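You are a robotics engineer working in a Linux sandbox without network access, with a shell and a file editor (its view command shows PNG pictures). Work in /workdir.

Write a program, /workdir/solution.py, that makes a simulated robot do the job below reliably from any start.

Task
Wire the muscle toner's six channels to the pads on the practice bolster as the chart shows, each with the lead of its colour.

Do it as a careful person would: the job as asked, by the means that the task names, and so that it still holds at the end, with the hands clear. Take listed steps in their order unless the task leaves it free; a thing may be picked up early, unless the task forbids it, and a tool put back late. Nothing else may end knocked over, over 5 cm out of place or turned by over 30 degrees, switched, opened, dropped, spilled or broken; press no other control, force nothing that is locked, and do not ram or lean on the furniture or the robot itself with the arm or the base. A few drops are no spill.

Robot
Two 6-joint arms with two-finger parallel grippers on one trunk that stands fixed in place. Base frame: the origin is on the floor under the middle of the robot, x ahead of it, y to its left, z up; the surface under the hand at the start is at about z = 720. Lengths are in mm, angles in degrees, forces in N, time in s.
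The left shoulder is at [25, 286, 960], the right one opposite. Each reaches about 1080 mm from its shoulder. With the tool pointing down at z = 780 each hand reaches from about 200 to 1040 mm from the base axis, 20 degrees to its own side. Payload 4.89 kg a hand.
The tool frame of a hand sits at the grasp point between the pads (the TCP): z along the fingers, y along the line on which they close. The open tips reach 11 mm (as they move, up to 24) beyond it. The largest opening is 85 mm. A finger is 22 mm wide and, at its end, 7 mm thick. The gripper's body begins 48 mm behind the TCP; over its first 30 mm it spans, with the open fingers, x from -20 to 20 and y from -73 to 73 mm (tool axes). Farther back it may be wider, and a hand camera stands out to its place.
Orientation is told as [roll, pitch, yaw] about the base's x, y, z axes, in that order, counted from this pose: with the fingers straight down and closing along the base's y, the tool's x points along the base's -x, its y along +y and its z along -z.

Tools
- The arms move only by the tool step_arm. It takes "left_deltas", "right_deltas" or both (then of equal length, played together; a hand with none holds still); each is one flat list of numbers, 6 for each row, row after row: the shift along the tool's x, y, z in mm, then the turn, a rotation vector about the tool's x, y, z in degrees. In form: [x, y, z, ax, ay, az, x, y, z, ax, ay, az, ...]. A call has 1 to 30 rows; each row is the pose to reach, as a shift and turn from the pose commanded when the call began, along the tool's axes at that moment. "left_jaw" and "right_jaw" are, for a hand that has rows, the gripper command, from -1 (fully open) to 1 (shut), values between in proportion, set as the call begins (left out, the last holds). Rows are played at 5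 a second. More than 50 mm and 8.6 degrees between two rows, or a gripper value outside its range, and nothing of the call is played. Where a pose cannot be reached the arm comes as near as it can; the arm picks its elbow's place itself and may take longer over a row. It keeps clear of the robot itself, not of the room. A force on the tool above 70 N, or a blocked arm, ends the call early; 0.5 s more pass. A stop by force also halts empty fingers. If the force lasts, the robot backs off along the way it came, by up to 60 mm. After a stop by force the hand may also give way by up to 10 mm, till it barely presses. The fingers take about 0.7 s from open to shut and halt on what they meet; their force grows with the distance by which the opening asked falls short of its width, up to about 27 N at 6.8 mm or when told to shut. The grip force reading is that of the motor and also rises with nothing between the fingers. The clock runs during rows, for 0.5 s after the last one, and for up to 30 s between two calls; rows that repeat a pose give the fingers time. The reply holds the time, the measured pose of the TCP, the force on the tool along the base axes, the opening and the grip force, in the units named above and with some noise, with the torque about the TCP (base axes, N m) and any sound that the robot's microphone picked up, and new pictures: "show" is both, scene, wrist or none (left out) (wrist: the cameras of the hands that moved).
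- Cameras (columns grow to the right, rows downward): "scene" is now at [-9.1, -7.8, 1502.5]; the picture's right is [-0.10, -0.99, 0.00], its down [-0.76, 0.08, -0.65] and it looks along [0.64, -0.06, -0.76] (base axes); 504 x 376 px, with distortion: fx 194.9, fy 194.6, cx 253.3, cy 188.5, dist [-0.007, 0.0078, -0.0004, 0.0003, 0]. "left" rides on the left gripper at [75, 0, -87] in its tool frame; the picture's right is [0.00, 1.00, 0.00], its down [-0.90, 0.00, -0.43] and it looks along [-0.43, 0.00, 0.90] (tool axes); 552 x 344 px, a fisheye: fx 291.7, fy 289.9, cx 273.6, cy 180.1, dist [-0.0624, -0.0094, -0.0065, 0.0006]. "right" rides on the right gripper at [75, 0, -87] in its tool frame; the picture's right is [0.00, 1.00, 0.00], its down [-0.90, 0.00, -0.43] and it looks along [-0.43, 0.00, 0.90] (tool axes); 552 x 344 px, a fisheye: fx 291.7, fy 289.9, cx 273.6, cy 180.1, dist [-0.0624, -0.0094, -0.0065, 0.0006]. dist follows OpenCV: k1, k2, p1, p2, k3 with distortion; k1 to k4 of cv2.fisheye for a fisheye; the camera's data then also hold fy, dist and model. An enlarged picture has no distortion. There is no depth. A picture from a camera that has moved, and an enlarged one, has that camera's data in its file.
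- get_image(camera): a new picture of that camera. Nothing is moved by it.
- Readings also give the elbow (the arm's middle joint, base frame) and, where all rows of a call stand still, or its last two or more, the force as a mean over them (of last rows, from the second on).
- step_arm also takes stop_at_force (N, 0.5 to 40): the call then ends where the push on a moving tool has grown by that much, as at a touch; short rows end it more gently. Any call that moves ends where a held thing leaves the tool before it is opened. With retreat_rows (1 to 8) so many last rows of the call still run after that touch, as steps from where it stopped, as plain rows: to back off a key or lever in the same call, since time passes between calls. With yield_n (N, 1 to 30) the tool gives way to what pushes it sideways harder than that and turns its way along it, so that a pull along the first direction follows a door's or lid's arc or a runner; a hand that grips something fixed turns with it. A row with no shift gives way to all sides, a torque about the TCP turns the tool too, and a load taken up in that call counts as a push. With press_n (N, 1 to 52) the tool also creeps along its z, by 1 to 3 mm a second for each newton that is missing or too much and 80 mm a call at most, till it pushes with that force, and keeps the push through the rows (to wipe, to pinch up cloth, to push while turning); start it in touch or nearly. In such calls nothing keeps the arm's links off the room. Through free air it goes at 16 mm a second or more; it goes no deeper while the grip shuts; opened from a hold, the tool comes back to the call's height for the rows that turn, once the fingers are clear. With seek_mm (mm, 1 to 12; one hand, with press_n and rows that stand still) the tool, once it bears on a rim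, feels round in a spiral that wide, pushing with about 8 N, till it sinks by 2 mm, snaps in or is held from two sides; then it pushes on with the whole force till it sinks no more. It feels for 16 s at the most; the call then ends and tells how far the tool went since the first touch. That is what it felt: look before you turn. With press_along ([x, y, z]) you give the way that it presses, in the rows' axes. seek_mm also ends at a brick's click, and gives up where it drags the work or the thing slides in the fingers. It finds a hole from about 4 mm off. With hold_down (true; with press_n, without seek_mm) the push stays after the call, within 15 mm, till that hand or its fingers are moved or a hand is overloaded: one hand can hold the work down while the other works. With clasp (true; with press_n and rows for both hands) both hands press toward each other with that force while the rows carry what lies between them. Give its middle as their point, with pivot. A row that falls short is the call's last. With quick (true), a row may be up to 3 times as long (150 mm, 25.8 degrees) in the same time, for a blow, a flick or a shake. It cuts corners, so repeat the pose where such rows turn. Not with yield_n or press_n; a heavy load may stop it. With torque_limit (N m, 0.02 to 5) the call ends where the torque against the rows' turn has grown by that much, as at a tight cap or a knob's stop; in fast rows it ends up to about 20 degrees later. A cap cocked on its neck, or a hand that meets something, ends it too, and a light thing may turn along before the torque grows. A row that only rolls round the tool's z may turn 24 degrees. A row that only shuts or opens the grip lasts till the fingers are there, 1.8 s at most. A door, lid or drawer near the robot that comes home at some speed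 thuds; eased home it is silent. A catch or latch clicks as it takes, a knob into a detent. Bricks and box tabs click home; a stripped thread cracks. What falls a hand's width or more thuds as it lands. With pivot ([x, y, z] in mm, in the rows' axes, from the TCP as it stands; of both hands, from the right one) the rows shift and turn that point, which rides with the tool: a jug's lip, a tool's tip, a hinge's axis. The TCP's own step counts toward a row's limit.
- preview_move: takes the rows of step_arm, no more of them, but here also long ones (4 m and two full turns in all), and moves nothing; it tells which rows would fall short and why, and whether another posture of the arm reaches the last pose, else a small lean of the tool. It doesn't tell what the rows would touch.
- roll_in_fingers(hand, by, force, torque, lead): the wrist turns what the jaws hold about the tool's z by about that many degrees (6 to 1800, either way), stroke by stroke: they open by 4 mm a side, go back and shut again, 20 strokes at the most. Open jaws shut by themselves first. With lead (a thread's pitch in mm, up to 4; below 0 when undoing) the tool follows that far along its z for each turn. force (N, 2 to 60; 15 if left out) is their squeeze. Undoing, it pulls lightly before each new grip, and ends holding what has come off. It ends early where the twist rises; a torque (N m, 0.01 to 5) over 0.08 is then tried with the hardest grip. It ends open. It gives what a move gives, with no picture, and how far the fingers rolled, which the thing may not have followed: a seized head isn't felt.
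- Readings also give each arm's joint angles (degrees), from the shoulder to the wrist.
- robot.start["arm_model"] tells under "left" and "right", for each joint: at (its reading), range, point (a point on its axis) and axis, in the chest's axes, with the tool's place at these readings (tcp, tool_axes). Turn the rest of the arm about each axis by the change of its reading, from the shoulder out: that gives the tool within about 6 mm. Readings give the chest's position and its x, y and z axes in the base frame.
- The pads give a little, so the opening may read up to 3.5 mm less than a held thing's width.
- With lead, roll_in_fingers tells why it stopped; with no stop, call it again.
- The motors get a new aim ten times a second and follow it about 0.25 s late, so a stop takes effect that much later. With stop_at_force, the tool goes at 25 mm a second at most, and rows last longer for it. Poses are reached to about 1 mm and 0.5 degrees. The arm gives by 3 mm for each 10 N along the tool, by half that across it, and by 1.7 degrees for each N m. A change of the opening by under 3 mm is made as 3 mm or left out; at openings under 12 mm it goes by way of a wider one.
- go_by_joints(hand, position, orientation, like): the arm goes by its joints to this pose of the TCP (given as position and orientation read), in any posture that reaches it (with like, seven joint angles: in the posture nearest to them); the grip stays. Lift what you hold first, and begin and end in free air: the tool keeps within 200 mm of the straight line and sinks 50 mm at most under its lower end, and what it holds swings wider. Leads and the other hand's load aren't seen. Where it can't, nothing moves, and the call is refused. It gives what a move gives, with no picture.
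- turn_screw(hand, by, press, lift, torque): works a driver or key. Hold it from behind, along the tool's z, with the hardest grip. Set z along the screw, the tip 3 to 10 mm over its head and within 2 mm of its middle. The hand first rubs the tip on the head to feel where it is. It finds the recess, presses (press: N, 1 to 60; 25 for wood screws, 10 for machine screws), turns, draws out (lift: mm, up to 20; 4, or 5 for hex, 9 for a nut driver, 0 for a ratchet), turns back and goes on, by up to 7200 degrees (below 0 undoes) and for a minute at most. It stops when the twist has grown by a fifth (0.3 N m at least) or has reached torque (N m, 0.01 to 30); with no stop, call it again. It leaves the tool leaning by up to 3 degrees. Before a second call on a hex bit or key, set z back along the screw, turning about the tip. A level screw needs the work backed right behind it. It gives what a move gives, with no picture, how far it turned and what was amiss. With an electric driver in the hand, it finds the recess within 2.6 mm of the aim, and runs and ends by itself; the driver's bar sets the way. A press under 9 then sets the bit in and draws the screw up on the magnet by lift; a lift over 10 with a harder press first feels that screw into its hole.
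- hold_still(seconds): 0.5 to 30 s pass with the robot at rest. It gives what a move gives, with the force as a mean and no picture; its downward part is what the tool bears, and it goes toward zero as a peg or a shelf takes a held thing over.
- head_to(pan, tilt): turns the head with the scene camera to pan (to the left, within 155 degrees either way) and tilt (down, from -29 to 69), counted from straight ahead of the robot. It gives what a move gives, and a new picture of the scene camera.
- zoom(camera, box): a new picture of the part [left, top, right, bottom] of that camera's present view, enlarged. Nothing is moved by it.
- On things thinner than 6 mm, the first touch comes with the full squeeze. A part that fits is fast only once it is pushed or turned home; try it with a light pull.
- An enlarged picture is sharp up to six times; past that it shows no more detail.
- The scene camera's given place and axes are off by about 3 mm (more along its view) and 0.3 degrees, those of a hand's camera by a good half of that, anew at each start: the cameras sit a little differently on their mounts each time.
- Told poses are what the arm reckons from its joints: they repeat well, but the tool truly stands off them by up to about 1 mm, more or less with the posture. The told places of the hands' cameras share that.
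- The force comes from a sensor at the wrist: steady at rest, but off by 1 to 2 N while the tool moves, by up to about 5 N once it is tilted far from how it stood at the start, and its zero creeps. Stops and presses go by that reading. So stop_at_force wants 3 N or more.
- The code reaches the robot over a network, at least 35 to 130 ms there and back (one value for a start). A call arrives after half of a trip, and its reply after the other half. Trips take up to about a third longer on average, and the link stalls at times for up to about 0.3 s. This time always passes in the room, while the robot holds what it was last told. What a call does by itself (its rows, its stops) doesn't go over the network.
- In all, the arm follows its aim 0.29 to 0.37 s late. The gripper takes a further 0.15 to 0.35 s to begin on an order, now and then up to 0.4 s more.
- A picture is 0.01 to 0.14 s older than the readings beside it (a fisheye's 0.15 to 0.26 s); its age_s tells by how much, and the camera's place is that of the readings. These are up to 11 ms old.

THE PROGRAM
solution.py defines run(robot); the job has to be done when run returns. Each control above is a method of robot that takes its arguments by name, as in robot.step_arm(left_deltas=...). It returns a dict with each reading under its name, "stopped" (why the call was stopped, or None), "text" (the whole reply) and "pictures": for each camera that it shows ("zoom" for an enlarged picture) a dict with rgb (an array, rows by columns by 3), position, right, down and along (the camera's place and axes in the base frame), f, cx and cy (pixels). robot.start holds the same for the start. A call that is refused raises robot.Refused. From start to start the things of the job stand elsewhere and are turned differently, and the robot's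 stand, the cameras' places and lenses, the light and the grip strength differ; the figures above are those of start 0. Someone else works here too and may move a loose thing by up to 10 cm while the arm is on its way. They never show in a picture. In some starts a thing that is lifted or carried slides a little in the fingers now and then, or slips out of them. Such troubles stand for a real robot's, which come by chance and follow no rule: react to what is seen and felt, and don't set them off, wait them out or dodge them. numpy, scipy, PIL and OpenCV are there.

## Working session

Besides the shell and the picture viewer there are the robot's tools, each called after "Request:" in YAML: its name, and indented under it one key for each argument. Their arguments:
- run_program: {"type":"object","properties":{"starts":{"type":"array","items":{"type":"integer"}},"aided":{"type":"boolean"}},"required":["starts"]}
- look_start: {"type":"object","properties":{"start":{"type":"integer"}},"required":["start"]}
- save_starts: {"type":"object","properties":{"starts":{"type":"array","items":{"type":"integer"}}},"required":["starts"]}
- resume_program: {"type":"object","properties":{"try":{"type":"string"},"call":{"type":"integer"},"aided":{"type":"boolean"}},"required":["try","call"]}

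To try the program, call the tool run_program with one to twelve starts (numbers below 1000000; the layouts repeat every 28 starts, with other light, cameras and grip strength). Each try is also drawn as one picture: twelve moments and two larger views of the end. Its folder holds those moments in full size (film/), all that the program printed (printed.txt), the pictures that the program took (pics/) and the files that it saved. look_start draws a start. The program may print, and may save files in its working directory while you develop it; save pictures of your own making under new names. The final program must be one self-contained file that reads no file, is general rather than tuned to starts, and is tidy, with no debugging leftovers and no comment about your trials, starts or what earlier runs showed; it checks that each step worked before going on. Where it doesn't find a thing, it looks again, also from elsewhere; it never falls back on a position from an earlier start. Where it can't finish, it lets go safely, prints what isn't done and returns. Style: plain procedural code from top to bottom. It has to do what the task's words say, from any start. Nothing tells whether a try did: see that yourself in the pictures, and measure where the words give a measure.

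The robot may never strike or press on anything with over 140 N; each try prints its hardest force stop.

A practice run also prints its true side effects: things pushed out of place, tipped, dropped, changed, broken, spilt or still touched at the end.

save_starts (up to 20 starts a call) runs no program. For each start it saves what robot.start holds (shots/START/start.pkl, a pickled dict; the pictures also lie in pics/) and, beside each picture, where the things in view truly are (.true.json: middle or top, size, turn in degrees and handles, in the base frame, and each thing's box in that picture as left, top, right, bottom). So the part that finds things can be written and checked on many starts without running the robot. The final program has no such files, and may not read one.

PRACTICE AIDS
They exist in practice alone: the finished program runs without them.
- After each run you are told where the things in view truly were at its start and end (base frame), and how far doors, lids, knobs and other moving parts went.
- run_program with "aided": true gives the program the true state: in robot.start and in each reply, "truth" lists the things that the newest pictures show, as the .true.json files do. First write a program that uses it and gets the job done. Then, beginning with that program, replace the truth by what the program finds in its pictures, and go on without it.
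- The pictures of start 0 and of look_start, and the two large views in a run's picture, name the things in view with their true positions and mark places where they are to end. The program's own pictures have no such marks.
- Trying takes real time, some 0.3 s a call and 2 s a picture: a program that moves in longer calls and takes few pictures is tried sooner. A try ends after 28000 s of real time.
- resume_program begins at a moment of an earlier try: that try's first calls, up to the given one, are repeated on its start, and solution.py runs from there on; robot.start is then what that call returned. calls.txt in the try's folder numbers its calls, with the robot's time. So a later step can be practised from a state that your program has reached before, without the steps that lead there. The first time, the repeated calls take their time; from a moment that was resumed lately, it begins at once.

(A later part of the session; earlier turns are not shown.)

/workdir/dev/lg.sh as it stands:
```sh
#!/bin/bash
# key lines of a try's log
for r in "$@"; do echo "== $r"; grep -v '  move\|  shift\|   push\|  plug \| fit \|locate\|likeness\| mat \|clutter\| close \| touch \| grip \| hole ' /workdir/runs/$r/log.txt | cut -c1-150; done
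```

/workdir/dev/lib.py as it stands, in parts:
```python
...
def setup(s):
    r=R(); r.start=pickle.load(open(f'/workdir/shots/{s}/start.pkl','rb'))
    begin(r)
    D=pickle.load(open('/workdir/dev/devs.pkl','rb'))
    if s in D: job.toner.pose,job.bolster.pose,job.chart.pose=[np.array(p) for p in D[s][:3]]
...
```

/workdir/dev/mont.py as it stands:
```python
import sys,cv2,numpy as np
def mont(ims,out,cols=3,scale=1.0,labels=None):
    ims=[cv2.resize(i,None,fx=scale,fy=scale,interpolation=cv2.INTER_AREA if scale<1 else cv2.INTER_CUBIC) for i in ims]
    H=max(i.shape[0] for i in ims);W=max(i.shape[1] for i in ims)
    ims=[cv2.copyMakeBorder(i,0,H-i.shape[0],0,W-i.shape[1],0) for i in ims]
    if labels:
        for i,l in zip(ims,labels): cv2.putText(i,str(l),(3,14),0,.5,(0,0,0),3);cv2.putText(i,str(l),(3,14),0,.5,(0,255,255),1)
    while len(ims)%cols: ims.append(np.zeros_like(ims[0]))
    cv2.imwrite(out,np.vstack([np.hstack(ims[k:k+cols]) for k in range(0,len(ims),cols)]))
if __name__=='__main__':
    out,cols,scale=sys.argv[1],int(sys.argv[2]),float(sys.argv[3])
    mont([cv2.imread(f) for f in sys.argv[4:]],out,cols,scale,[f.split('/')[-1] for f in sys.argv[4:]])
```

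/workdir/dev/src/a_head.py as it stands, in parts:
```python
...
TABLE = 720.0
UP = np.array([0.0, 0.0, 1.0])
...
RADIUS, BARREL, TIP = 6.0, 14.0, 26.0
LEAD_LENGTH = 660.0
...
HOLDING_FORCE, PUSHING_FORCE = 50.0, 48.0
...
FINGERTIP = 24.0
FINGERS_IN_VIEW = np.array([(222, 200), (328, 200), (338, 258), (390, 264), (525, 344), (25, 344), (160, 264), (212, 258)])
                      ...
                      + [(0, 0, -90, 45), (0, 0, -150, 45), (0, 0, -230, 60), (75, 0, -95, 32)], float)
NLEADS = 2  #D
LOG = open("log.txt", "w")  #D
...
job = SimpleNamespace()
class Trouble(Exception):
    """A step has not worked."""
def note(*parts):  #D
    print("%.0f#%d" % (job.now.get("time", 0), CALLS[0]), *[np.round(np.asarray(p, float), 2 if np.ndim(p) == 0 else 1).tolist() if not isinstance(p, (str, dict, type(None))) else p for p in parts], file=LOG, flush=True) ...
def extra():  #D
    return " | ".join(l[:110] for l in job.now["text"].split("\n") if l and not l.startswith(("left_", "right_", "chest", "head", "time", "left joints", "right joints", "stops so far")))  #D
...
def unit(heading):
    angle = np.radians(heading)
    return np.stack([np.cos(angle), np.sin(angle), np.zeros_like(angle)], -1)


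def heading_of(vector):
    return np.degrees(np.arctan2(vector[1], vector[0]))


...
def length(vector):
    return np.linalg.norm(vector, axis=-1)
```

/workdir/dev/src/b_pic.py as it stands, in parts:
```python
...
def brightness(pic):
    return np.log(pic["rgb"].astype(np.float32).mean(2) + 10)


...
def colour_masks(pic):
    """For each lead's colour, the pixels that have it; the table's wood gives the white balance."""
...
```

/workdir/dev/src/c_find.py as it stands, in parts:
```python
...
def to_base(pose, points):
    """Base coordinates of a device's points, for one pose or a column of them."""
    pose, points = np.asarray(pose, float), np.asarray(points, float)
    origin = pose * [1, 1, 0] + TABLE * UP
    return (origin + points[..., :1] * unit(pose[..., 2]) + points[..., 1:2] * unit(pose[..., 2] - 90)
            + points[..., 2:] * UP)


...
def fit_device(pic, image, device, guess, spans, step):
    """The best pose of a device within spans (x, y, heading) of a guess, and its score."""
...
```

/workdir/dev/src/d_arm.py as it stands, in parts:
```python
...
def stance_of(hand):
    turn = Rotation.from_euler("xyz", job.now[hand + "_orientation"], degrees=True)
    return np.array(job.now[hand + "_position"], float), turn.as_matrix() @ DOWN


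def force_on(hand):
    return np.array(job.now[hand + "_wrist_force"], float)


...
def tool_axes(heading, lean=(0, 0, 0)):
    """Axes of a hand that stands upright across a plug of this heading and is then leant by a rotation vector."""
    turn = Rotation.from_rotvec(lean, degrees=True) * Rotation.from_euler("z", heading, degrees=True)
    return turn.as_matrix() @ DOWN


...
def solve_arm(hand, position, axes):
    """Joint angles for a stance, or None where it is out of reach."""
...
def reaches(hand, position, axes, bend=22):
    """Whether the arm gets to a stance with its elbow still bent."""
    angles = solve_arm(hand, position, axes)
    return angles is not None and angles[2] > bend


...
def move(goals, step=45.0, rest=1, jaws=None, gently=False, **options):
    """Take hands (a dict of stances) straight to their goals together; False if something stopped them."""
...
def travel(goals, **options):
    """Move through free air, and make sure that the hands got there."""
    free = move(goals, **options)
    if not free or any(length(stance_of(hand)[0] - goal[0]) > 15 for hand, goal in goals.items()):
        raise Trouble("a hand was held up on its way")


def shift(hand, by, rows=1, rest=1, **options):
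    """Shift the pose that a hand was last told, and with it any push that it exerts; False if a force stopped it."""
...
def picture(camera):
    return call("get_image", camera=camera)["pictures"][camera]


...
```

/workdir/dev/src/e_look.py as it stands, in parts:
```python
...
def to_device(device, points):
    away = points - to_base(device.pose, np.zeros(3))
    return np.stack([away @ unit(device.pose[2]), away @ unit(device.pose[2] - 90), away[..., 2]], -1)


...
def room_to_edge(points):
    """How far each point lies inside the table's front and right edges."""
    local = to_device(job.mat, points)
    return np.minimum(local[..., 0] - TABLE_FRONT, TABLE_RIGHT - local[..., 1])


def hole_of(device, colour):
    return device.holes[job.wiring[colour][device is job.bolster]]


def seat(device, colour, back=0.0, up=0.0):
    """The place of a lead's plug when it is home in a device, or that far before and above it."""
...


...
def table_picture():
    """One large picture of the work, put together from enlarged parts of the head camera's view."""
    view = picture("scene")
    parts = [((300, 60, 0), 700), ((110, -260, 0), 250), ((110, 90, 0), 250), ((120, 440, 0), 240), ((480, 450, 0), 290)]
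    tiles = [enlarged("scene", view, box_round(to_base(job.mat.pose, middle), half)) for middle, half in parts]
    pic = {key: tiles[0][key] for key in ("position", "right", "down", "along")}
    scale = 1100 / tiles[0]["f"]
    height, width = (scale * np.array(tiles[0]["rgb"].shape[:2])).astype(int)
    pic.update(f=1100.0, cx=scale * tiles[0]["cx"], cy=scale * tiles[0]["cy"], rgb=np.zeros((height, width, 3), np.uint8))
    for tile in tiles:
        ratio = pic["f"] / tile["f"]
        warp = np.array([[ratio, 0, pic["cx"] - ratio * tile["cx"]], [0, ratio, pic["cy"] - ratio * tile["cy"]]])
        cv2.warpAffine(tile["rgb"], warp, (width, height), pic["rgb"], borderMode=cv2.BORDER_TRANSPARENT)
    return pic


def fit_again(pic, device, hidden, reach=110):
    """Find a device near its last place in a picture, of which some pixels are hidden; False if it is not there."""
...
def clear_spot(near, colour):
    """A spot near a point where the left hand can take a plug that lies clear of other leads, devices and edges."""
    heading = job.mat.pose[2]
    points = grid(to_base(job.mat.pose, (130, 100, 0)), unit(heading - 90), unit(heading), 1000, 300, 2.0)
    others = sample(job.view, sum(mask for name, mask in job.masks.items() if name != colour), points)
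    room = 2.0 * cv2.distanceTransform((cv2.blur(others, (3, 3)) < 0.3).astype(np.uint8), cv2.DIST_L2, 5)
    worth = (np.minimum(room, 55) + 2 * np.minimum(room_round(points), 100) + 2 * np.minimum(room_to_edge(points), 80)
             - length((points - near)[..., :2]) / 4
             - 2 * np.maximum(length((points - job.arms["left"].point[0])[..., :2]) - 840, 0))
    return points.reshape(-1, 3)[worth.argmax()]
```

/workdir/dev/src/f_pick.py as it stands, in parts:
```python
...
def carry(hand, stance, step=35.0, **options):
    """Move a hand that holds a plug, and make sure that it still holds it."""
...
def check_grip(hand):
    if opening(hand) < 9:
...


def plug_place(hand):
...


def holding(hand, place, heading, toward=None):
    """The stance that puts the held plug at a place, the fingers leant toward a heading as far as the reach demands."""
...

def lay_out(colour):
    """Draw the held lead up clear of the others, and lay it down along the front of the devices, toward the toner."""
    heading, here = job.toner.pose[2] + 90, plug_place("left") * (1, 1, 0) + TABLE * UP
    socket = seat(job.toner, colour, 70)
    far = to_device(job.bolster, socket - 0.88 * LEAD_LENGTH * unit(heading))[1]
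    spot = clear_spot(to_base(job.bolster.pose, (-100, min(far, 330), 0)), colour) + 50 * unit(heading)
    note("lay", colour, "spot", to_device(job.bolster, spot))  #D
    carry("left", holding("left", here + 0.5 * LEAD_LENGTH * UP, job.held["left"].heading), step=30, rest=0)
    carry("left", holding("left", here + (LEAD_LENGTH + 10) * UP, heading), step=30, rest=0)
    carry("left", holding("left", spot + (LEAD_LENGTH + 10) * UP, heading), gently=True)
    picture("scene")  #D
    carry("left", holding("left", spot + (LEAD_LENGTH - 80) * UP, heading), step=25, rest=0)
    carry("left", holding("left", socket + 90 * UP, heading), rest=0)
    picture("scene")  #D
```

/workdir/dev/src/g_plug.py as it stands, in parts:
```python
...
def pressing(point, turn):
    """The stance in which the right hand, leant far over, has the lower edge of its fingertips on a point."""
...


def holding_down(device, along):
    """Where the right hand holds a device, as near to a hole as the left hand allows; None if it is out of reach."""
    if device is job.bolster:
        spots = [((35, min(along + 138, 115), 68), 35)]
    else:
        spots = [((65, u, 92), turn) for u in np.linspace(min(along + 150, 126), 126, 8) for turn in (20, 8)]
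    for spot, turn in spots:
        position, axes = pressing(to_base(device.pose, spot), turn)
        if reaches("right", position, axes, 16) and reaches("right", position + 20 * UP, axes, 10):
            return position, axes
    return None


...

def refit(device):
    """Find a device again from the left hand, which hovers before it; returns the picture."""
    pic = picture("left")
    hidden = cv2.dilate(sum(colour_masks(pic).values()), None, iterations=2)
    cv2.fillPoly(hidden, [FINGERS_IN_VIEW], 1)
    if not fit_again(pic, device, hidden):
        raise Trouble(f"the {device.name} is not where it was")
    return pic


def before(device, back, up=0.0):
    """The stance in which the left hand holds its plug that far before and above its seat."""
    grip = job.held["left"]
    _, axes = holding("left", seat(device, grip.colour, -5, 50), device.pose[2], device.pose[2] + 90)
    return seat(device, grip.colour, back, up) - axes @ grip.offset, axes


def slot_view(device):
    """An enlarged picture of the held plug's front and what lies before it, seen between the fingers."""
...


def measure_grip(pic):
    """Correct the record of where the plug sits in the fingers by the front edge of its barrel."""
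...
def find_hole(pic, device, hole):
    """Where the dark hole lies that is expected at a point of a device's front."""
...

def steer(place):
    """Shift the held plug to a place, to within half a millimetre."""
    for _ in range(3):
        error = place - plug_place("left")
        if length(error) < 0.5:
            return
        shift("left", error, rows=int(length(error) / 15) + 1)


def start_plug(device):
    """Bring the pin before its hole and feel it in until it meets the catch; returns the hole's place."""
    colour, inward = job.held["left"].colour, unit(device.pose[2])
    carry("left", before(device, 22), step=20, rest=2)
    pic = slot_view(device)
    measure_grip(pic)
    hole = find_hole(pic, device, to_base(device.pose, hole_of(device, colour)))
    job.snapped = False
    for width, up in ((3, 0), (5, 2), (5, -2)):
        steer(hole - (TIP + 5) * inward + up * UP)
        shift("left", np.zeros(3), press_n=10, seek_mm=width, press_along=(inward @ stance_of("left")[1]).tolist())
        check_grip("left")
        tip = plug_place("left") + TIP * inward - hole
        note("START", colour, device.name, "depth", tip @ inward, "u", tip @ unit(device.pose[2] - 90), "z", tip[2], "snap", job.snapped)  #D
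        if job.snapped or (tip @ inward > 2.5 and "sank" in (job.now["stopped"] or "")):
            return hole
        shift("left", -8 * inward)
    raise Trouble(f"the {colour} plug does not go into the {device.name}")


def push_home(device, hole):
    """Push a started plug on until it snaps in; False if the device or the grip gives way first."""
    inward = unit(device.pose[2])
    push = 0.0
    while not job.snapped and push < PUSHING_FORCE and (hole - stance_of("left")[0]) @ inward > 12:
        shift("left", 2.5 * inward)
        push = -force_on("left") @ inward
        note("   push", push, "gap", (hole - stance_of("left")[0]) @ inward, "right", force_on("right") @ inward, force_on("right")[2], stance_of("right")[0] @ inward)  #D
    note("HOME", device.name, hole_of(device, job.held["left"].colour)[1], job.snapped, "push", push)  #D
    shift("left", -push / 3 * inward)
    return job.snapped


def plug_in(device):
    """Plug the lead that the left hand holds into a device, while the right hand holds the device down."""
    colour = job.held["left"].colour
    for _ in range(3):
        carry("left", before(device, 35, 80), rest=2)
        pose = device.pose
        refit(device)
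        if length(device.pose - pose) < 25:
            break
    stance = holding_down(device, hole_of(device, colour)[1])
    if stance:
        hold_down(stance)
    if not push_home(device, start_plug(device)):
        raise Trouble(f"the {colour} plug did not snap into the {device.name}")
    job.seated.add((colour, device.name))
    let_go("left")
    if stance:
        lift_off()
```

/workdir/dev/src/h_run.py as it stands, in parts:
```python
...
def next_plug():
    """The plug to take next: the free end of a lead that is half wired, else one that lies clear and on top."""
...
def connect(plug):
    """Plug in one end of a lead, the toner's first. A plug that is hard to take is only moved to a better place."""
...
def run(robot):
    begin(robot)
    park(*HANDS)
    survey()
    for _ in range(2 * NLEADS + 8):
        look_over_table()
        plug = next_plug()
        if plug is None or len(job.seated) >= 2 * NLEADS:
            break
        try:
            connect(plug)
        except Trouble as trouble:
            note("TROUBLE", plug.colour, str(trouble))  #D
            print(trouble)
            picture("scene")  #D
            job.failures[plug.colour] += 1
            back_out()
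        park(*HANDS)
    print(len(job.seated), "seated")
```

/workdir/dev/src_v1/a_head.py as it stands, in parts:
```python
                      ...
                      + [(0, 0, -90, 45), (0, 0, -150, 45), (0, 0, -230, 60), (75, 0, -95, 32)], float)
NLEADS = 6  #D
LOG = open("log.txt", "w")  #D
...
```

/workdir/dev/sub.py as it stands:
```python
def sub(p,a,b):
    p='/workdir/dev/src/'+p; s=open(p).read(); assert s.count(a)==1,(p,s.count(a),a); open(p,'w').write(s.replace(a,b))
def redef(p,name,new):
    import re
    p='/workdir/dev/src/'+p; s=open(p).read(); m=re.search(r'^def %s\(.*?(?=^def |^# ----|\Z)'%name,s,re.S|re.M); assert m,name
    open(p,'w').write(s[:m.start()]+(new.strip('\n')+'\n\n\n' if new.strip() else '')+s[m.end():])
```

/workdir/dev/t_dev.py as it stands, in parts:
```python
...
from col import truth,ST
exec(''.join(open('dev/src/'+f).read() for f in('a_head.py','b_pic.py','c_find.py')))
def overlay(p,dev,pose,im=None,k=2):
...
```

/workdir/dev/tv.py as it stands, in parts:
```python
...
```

```bash
cd /workdir; cat > dev/t_n.py <<'E'
exec(open('dev/lib.py').read())
for s in (2,7,16,4):
    setup(s); P0=job.toner.pose; h=P0[2]; line=''
    for lean in (50,60,70,78):
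      for turn in (-8,0,8):
        for need in range(-40,80,2):
            point=to_base(P0,(65,127+need,93)); toward=heading_of(point-job.arms['right'].point[0])+turn
            ax=tool_axes(toward+180,lean*unit(toward-90)); p=point-ax@(-11,0,24)
            if reaches('right',p,ax,12): break
        line+=' %d/%d:%d(j%d)'%(lean,turn,need,solve_arm('right',p,ax)[5])
    print(s,line); out=[]
    for v0 in (15,30,50):
      for d in (10,20,30,45):
        for lean in range(0,90,5):
            ax=tool_axes(h,lean*unit(h+d-90)); p=to_base(P0,(v0,-150,78))-24*ax[:,2]
            if reaches('left',p,ax,12) and reaches('left',p+30*UP,ax,8): break
        out.append('v%d d%d:%d'%(v0,d,lean))
    print('   ',out)
E
python dev/t_n.py
```

```text
2  50/-8:24(j-179) 50/0:20(j174) 50/8:22(j167) 60/-8:14(j-179) 60/0:10(j175) 60/8:12(j170) 70/-8:16(j-179) 70/0:12(j176) 70/8:14(j173) 78/-8:24(j-179) 78/0:22(j178) 78/8:24(j175)
    ['v15 d10:40', 'v15 d20:35', 'v15 d30:30', 'v15 d45:30', 'v30 d10:40', 'v30 d20:35', 'v30 d30:30', 'v30 d45:30', 'v50 d10:50', 'v50 d20:40', 'v50 d30:35', 'v50 d45:35']
7  50/-8:36(j-179) 50/0:32(j174) 50/8:34(j167) 60/-8:26(j-179) 60/0:22(j175) 60/8:24(j170) 70/-8:26(j-179) 70/0:24(j176) 70/8:24(j173) 78/-8:36(j-179) 78/0:32(j178) 78/8:36(j175)
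    ['v15 d10:45', 'v15 d20:40', 'v15 d30:35', 'v15 d45:35', 'v30 d10:55', 'v30 d20:45', 'v30 d30:40', 'v30 d45:35', 'v50 d10:85', 'v50 d20:50', 'v50 d30:45', 'v50 d45:40']
16  50/-8:36(j-179) 50/0:34(j174) 50/8:34(j167) 60/-8:26(j-179) 60/0:24(j175) 60/8:24(j170) 70/-8:28(j-179) 70/0:26(j176) 70/8:26(j173) 78/-8:38(j-179) 78/0:34(j178) 78/8:36(j175)
    ['v15 d10:35', 'v15 d20:30', 'v15 d30:30', 'v15 d45:30', 'v30 d10:40', 'v30 d20:35', 'v30 d30:30', 'v30 d45:30', 'v50 d10:50', 'v50 d20:40', 'v50 d30:35', 'v50 d45:35']
4  50/-8:2(j-179) 50/0:-2(j174) 50/8:0(j167) 60/-8:-8(j-179) 60/0:-12(j175) 60/8:-10(j170) 70/-8:-8(j-179) 70/0:-10(j176) 70/8:-10(j173) 78/-8:2(j-179) 78/0:-2(j178) 78/8:2(j175)
    ['v15 d10:40', 'v15 d20:35', 'v15 d30:30', 'v15 d45:30', 'v30 d10:45', 'v30 d20:40', 'v30 d30:35', 'v30 d45:35', 'v50 d10:50', 'v50 d20:45', 'v50 d30:40', 'v50 d45:40']
```

```bash
cd /workdir; python - <<'E'
exec(open('/workdir/dev/sub.py').read())
redef('g_plug.py','holding_down','''
def holding_down(device, along, nearer=0.0):
    """Where the right hand holds a device, as near to a hole as the left hand allows; None if it is out of reach."""
    if device is job.bolster:
        spots = [((35, min(along + 138, 115), 69), 35)]
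    else:
        spots = [((65, u + nearer, 93), turn) for u in np.linspace(min(along + 150, 126), 126, 8) for turn in (20, 8)]
    for spot, turn in spots:
        position, axes = pressing(to_base(device.pose, spot), turn)
        if reaches("right", position, axes, 15):
            return position, axes
    return None


def toner_out_of_reach():
    """By how much the toner has to come along its row before the right hand can hold it."""
    return next((nearer for nearer in range(0, 100, 2) if holding_down(job.toner, 126, nearer)), 100)


def draw_toner(by):
    """Hook the left fingers over the toner's far end and draw it toward the right hand."""
    heading = job.toner.pose[2]
    hooks = [(to_base(job.toner.pose, (inward, -160, 76)), tool_axes(heading, lean * unit(heading - 75)))
             for inward in (50, 35, 20) for lean in (35, 45, 55)]
    hooks = [(tip - FINGERTIP * axes[:, 2], axes) for tip, axes in hooks]
    position, axes = next((hook for hook in hooks if reaches("left", hook[0] + 20 * UP, hook[1], 15)), hooks[-1])
    travel({"left": (position + 30 * UP - 90 * axes[:, 2], axes)}, jaws={"left": 0}, rest=0)
    travel({"left": (position + 35 * UP, axes)}, step=25)
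    if move({"left": (position, axes)}, step=10, stop_at_force=6):
        if not shift("left", 35 * unit(heading - 90), rows=7, rest=0, stop_at_force=6):
            shift("left", (by + 5) * unit(heading - 90), rows=8, stop_at_force=40)
        shift("left", 15 * unit(heading + 90), rows=2, rest=0)
    shift("left", 30 * UP - 90 * axes[:, 2], rows=4, rest=0)
''')
redef('g_plug.py','refit','''
def refit(device):
    """Find a device exactly from the left hand, which hovers before it."""
    pic = picture("left")
    hidden = cv2.dilate(sum(colour_masks(pic).values()), None, iterations=2)
    cv2.fillPoly(hidden, [FINGERS_IN_VIEW], 1)
    image = np.where(hidden > 0, np.nan, brightness(pic))
    pose, score = fit_device(pic, image, device, device.pose, (17, 17, 5), 4)
    elsewhere = fit_device(pic, image, device, device.pose, (110, 110, 12), 5)[1]
    note("refit", device.name, pose, "by", pose - device.pose, "score", score, elsewhere)  #D
    if score < max(0.2, elsewhere - 0.03):
        raise Trouble(f"the {device.name} is not where it was")
    device.pose = pose
''')
redef('g_plug.py','steer','''
def steer(place):
    """Shift the held plug to a place, to within a millimetre, unless it touches something on the way."""
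    for _ in range(3):
        error = place - plug_place("left")
        if length(error) < 0.7 or not shift("left", error, rows=int(length(error) / 5) + 1, stop_at_force=8):
            return
''')
redef('g_plug.py','start_plug','''
def start_plug(device):
    """Bring the pin before its hole and feel it in until it meets the catch; returns the hole's place."""
    colour, inward = job.held["left"].colour, unit(device.pose[2])
    carry("left", before(device, 24, 25), step=25, rest=0)
    carry("left", before(device, 22), step=5, rest=2, stop_at_force=10)
    pic = slot_view(device)
    measure_grip(pic)
    hole = find_hole(pic, device, to_base(device.pose, hole_of(device, colour)))
    job.snapped = False
    for width, up in ((3, 0), (4, 3), (4, -3)):
        steer(hole - (TIP + 5) * inward + up * UP)
        shift("left", np.zeros(3), press_n=10, seek_mm=width, press_along=(inward @ stance_of("left")[1]).tolist())
        check_grip("left")
        tip = plug_place("left") + TIP * inward - hole
        note("START", colour, device.name, "depth", tip @ inward, "u", tip @ unit(device.pose[2] - 90), "z", tip[2], "snap", job.snapped, extra()[:120])  #D
        if job.snapped or (tip @ inward > 2.5 and "sank" in (job.now["stopped"] or "")):
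            return hole
        shift("left", -8 * inward)
    raise Trouble(f"the {colour} plug does not go into the {device.name}")
''')
redef('g_plug.py','push_home','''
def push_home(device, hole):
    """Push a started plug on until it snaps in; False if the device or the grip gives way first."""
    inward = unit(device.pose[2])
    pushes = []  #D
    while not job.snapped and -force_on("left") @ inward < PUSHING_FORCE and (hole - stance_of("left")[0]) @ inward > 11:
        shift("left", 2.5 * inward)
        pushes.append("%.0f/%.1f" % (-force_on("left") @ inward, (hole - stance_of("left")[0]) @ inward))  #D
    note("HOME", device.name, hole_of(device, job.held["left"].colour)[1], job.snapped, *pushes)  #D
    for _ in range(4):
        push = -force_on("left") @ inward
        if push > 7:
            shift("left", -push / 5 * inward)
    return job.snapped
''')
sub('g_plug.py','''    for _ in range(3):
        carry("left", before(device, 35, 80), rest=2)
        pose = device.pose
        refit(device)
        if length(device.pose - pose) < 25:
            break
''','''    carry("left", before(device, 35, 80), rest=2)
    refit(device)
''')
redef('f_pick.py','lay_out','''
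def lay_out(colour):
    """Draw the held lead up clear of the others, and trail it down along the front of the devices, toward the toner."""
    heading, here = job.toner.pose[2] + 90, plug_place("left") * (1, 1, 0) + TABLE * UP
    socket = seat(job.toner, colour, 70)
    far = to_device(job.bolster, socket - (LEAD_LENGTH + 30) * unit(heading))[1]
    spot = clear_spot(to_base(job.bolster.pose, (-80, min(far, 370), 0)), colour)
    note("lay", colour, "spot", to_device(job.bolster, spot))  #D
    carry("left", holding("left", here + 0.5 * LEAD_LENGTH * UP, job.held["left"].heading), step=30, rest=0)
    carry("left", holding("left", here + (LEAD_LENGTH + 10) * UP, heading), step=30, rest=0)
    along = unit(heading_of(socket - spot))
    carry("left", holding("left", spot + 50 * along + (LEAD_LENGTH - 10) * UP, heading), gently=True)
    carry("left", holding("left", spot + 60 * along + (LEAD_LENGTH - 42) * UP, heading), step=1.5, rest=0)
    carry("left", holding("left", spot + 200 * along + (LEAD_LENGTH - 100) * UP, heading), step=15, rest=0)
    carry("left", holding("left", socket + 90 * UP, heading), step=30, rest=0)
''')
sub('e_look.py','''    for tile in tiles:
        ratio = pic["f"] / tile["f"]
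        warp = np.array([[ratio, 0, pic["cx"] - ratio * tile["cx"]], [0, ratio, pic["cy"] - ratio * tile["cy"]]])
        cv2.warpAffine(tile["rgb"], warp, (width, height), pic["rgb"], borderMode=cv2.BORDER_TRANSPARENT)
''','''    for tile in tiles:
        ratio = pic["f"] / tile["f"]
        warp = np.array([[ratio, 0, pic["cx"] - ratio * tile["cx"]], [0, ratio, pic["cy"] - ratio * tile["cy"]]])
        part = cv2.warpAffine(tile["rgb"], warp, (width, height), borderMode=cv2.BORDER_REPLICATE)
        inside = cv2.warpAffine(np.ones(tile["rgb"].shape[:2], np.uint8), warp, (width, height), flags=cv2.INTER_NEAREST) > 0
        gain = 1.0 if tile is tiles[0] else np.median(pic["rgb"][inside][::9] / (part[inside][::9] + 0.01), 0)
        pic["rgb"][inside] = np.clip(part[inside] * gain, 0, 255)
''')
sub('e_look.py','2 * np.minimum(room_to_edge(points), 80)','2 * np.minimum(room_to_edge(points), 90)')
sub('h_run.py','''        plug = next_plug()
        if plug is None or len(job.seated) >= 2 * NLEADS:
            break
        try:
            connect(plug)
''','''        plug = next_plug()
        if plug is None or len(job.seated) >= 2 * NLEADS:
            break
        try:
            if not job.seated and drawn < 40 and toner_out_of_reach():
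                by = min(toner_out_of_reach() + 6, 42 - drawn)
                note("DRAW", by)  #D
                drawn += by
                draw_toner(by)
            else:
                connect(plug)
''')
sub('h_run.py','''    for _ in range(2 * NLEADS + 8):''','''    drawn = 0
    for _ in range(2 * NLEADS + 10):''')
sub('a_head.py','NLEADS = 2','NLEADS = 6')
E
sed -i "s/ | fit / fit /" dev/lg.sh; dev/build.sh
```

```text
1088 solution.py
```

Request:
run_program:
  starts: [1,3,7,8]

```text
start 1: the program ran to its end; ended at 1213 s after 650 calls; force stops 0; side effects: none; picture: runs/023_start1/film.png
truly, at the start (base frame, mm): red toner lead middle [706.0, -300.0, 723.0]; red toner plug middle [561.0, -153.0, 726.0], turned 47.0 degrees; red toner plug middle [602.0, -216.0, 726.0], turned 40.0 degrees; blue toner lead middle [563.0, -345.0, 723.0]; blue toner plug middle [501.0, -157.0, 726.0], turned 20.0 degrees; blue toner plug middle [502.0, -221.0, 726.0], turned 20.0 degrees; yellow toner lead middle [783.0, -280.0, 722.0]; yellow toner plug middle [642.0, -138.0, 726.0], turned 46.0 degrees; yellow toner plug middle [669.0, -194.0, 726.0], turned 47.0 degrees; green toner lead middle [719.0, -449.0, 722.0]; green toner plug middle [554.0, -334.0, 726.0], turned 58.0 degrees; green toner plug middle [594.0, -384.0, 726.0], turned 58.0 degrees; purple toner lead middle [753.0, -306.0, 728.0]; purple toner plug middle [613.0, -161.0, 726.0], turned 43.0 degrees; purple toner plug middle [646.0, -215.0, 726.0], turned 44.0 degrees; orange toner lead middle [807.0, -384.0, 727.0]
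truly, at the end (base frame, mm): red toner lead middle [704.0, 271.0, 758.0]; red toner plug middle [667.0, 81.0, 776.0], turned -131.0 degrees; blue toner lead middle [760.0, 284.0, 744.0]; blue toner plug middle [726.0, 151.0, 776.0], turned -130.0 degrees; yellow toner lead middle [679.0, 235.0, 734.0]; yellow toner plug middle [606.0, 12.0, 776.0], turned -131.0 degrees; green toner lead middle [688.0, 255.0, 740.0]; green toner plug middle [865.0, 287.0, 756.0], turned -106.0 degrees; green toner plug middle [696.0, 116.0, 776.0], turned -130.0 degrees; purple toner lead middle [608.0, 203.0, 736.0]; purple toner plug middle [851.0, 246.0, 756.0], turned -106.0 degrees; purple toner plug middle [576.0, -22.0, 776.0], turned -129.0 degrees; orange toner lead middle [613.0, 146.0, 760.0]; orange toner plug middle [841.0, 204.0, 756.0], turned 74.0 degrees; orange toner plug middle [636.0, 46.0, 776.0], turned 49.0 degrees
the red plug did not snap into the bolster
the orange plug did not snap into the toner
12 seated

start 3: the program ran to its end; ended at 1205 s after 655 calls; force stops 0; side effects: none; picture: runs/023_start3/film.png
truly, at the start (base frame, mm): red toner lead middle [802.0, -453.0, 723.0]; red toner plug middle [642.0, -334.0, 726.0], turned 52.0 degrees; red toner plug middle [678.0, -383.0, 726.0], turned 58.0 degrees; blue toner lead middle [755.0, -476.0, 724.0]; blue toner plug middle [565.0, -411.0, 726.0], turned 69.0 degrees; blue toner plug middle [618.0, -441.0, 727.0], turned 65.0 degrees; yellow toner lead middle [866.0, -331.0, 724.0]; yellow toner plug middle [683.0, -255.0, 726.0], turned 72.0 degrees; yellow toner plug middle [734.0, -293.0, 726.0], turned 72.0 degrees; green toner lead middle [634.0,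 -417.0, 722.0]; green toner plug middle [486.0, -282.0, 726.0], turned 51.0 degrees; green toner plug middle [517.0, -336.0, 726.0], turned 51.0 degrees; purple toner lead middle [702.0, -275.0, 723.0]; purple toner plug middle [551.0, -147.0, 726.0], turned 53.0 degrees; purple toner plug middle [586.0, -200.0, 726.0], turned 53.0 degrees; orange toner lead middle [727.0, -384.0, 724.0]
truly, at the end (base frame, mm): red toner lead middle [792.0, 251.0, 737.0]; red toner plug middle [1015.0, 315.0, 756.0], turned -137.0 degrees; red toner plug middle [716.0, 34.0, 776.0], turned -137.0 degrees; blue toner lead middle [741.0, 229.0, 733.0]; blue toner plug middle [982.0, 286.0, 756.0], turned -137.0 degrees; blue toner plug middle [526.0, 18.0, 726.0], turned 148.0 degrees; yellow toner lead middle [742.0, 189.0, 747.0]; yellow toner plug middle [951.0, 257.0, 756.0], turned -137.0 degrees; yellow toner plug middle [649.0, -29.0, 776.0], turned -137.0 degrees; green toner lead middle [743.0, 222.0, 734.0]; green toner plug middle [919.0, 228.0, 756.0], turned -138.0 degrees; green toner plug middle [749.0, 66.0, 776.0], turned -136.0 degrees; purple toner lead middle [697.0, 116.0, 734.0]; purple toner plug middle [888.0, 199.0, 756.0], turned -138.0 degrees; purple toner plug middle [615.0, -60.0, 776.0], turned -137.0 degrees; orange toner lead middle [709.0, 112.0, 740.0]
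the blue plug is not where it was
the blue plug is not where it was
the blue plug is not where it was
the blue plug is not where it was
the blue plug is not where it was
the blue plug is not where it was
the blue plug is not where it was
the blue plug is not where it was
11 seated

start 7: the program ran to its end; ended at 1015 s after 544 calls; force stops 0; side effects: none; picture: runs/023_start7/film.png
truly, at the start (base frame, mm): red toner lead middle [679.0, -149.0, 722.0]; red toner plug middle [558.0, 11.0, 726.0], turned 35.0 degrees; red toner plug middle [576.0, -50.0, 726.0], turned 35.0 degrees; blue toner lead middle [690.0, -283.0, 723.0]; blue toner plug middle [565.0, -133.0, 726.0], turned 36.0 degrees; blue toner plug middle [582.0, -183.0, 726.0], turned 44.0 degrees; yellow toner lead middle [811.0, -188.0, 724.0]; yellow toner plug middle [682.0, -24.0, 726.0], turned 43.0 degrees; yellow toner plug middle [727.0, -92.0, 726.0], turned 25.0 degrees; green toner lead middle [598.0, -263.0, 722.0]; green toner plug middle [493.0, -91.0, 726.0], turned 34.0 degrees; green toner plug middle [509.0, -153.0, 726.0], turned 34.0 degrees; purple toner lead middle [764.0, -173.0, 722.0]; purple toner plug middle [619.0, -37.0, 726.0], turned 41.0 degrees; purple toner plug middle [649.0, -89.0, 726.0], turned 50.0 degrees; orange toner lead middle [755.0, -293.0, 723.0]
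truly, at the end (base frame, mm): red toner lead middle [809.0, 408.0, 735.0]; red toner plug middle [1018.0, 484.0, 756.0], turned -133.0 degrees; red toner plug middle [747.0, 209.0, 776.0], turned -135.0 degrees; blue toner lead middle [820.0, 399.0, 751.0]; blue toner plug middle [988.0, 453.0, 756.0], turned -133.0 degrees; blue toner plug middle [811.0, 275.0, 776.0], turned -134.0 degrees; yellow toner lead middle [742.0, 362.0, 746.0]; yellow toner plug middle [959.0, 422.0, 756.0], turned -133.0 degrees; yellow toner plug middle [681.0, 144.0, 776.0], turned -135.0 degrees; green toner lead middle [773.0, 341.0, 736.0]; green toner plug middle [929.0, 390.0, 756.0], turned -133.0 degrees; green toner plug middle [779.0, 241.0, 776.0], turned -134.0 degrees; purple toner lead middle [685.0, 318.0, 735.0]; purple toner plug middle [901.0, 358.0, 756.0], turned -133.0 degrees; purple toner plug middle [650.0, 110.0, 776.0], turned -134.0 degrees; orange toner lead middle [703.0, 293.0, 735.0]
12 seated

start 8: the program ran to its end; ended at 1240 s after 669 calls; force stops 0; side effects: none; picture: runs/023_start8/film.png
truly, at the start (base frame, mm): red toner lead middle [704.0, -281.0, 724.0]; red toner plug middle [548.0, -149.0, 726.0], turned 51.0 degrees; red toner plug middle [588.0, -210.0, 726.0], turned 42.0 degrees; blue toner lead middle [684.0, -409.0, 724.0]; blue toner plug middle [548.0, -265.0, 726.0], turned 49.0 degrees; blue toner plug middle [568.0, -322.0, 726.0], turned 49.0 degrees; yellow toner lead middle [819.0, -325.0, 724.0]; yellow toner plug middle [692.0, -186.0, 726.0], turned 74.0 degrees; yellow toner plug middle [744.0, -223.0, 726.0], turned 74.0 degrees; green toner lead middle [602.0, -345.0, 723.0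]; green toner plug middle [456.0, -209.0, 726.0], turned 46.0 degrees; green toner plug middle [486.0, -262.0, 726.0], turned 47.0 degrees; purple toner lead middle [713.0, -322.0, 723.0]; purple toner plug middle [616.0, -137.0, 726.0], turned 39.0 degrees; purple toner plug middle [654.0, -214.0, 727.0], turned 5.0 degrees; orange toner lead middle [703.0, -379.0, 723.0]
truly, at the end (base frame, mm): red toner lead middle [641.0, 245.0, 729.0]; red toner plug middle [476.0, 9.0, 726.0], turned -146.0 degrees; blue toner lead middle [755.0, 295.0, 727.0]; blue toner plug middle [628.0, 182.0, 726.0], turned -29.0 degrees; blue toner plug middle [632.0, 219.0, 727.0], turned -53.0 degrees; yellow toner lead middle [672.0, 241.0, 738.0]; yellow toner plug middle [538.0, 62.0, 785.0], turned -145.0 degrees; green toner lead middle [744.0, 379.0, 705.0]; green toner plug middle [880.0, 252.0, 756.0], turned -102.0 degrees; purple toner lead middle [589.0, 148.0, 768.0]; purple toner plug middle [871.0, 210.0, 756.0], turned -102.0 degrees; purple toner plug middle [501.0, 36.0, 787.0], turned 22.0 degrees; orange toner lead middle [629.0, 218.0, 744.0]; orange toner plug middle [576.0, 88.0, 783.0], turned 35.0 degrees; orange toner plug middle [862.0, 168.0, 756.0], turned 78.0 degrees
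the green plug does not go into the bolster
the green plug is not where it was
the green plug is not where it was
the green plug is not where it was
the green plug is not where it was
the red plug did not snap into the toner
the red plug did not come between the fingers
the blue plug did not come between the fingers
the red plug did not come between the fingers
the bolster is not where it was
the bolster is not where it was
the green plug did not come between the fingers
the blue plug did not come between the fingers
8 seated
```

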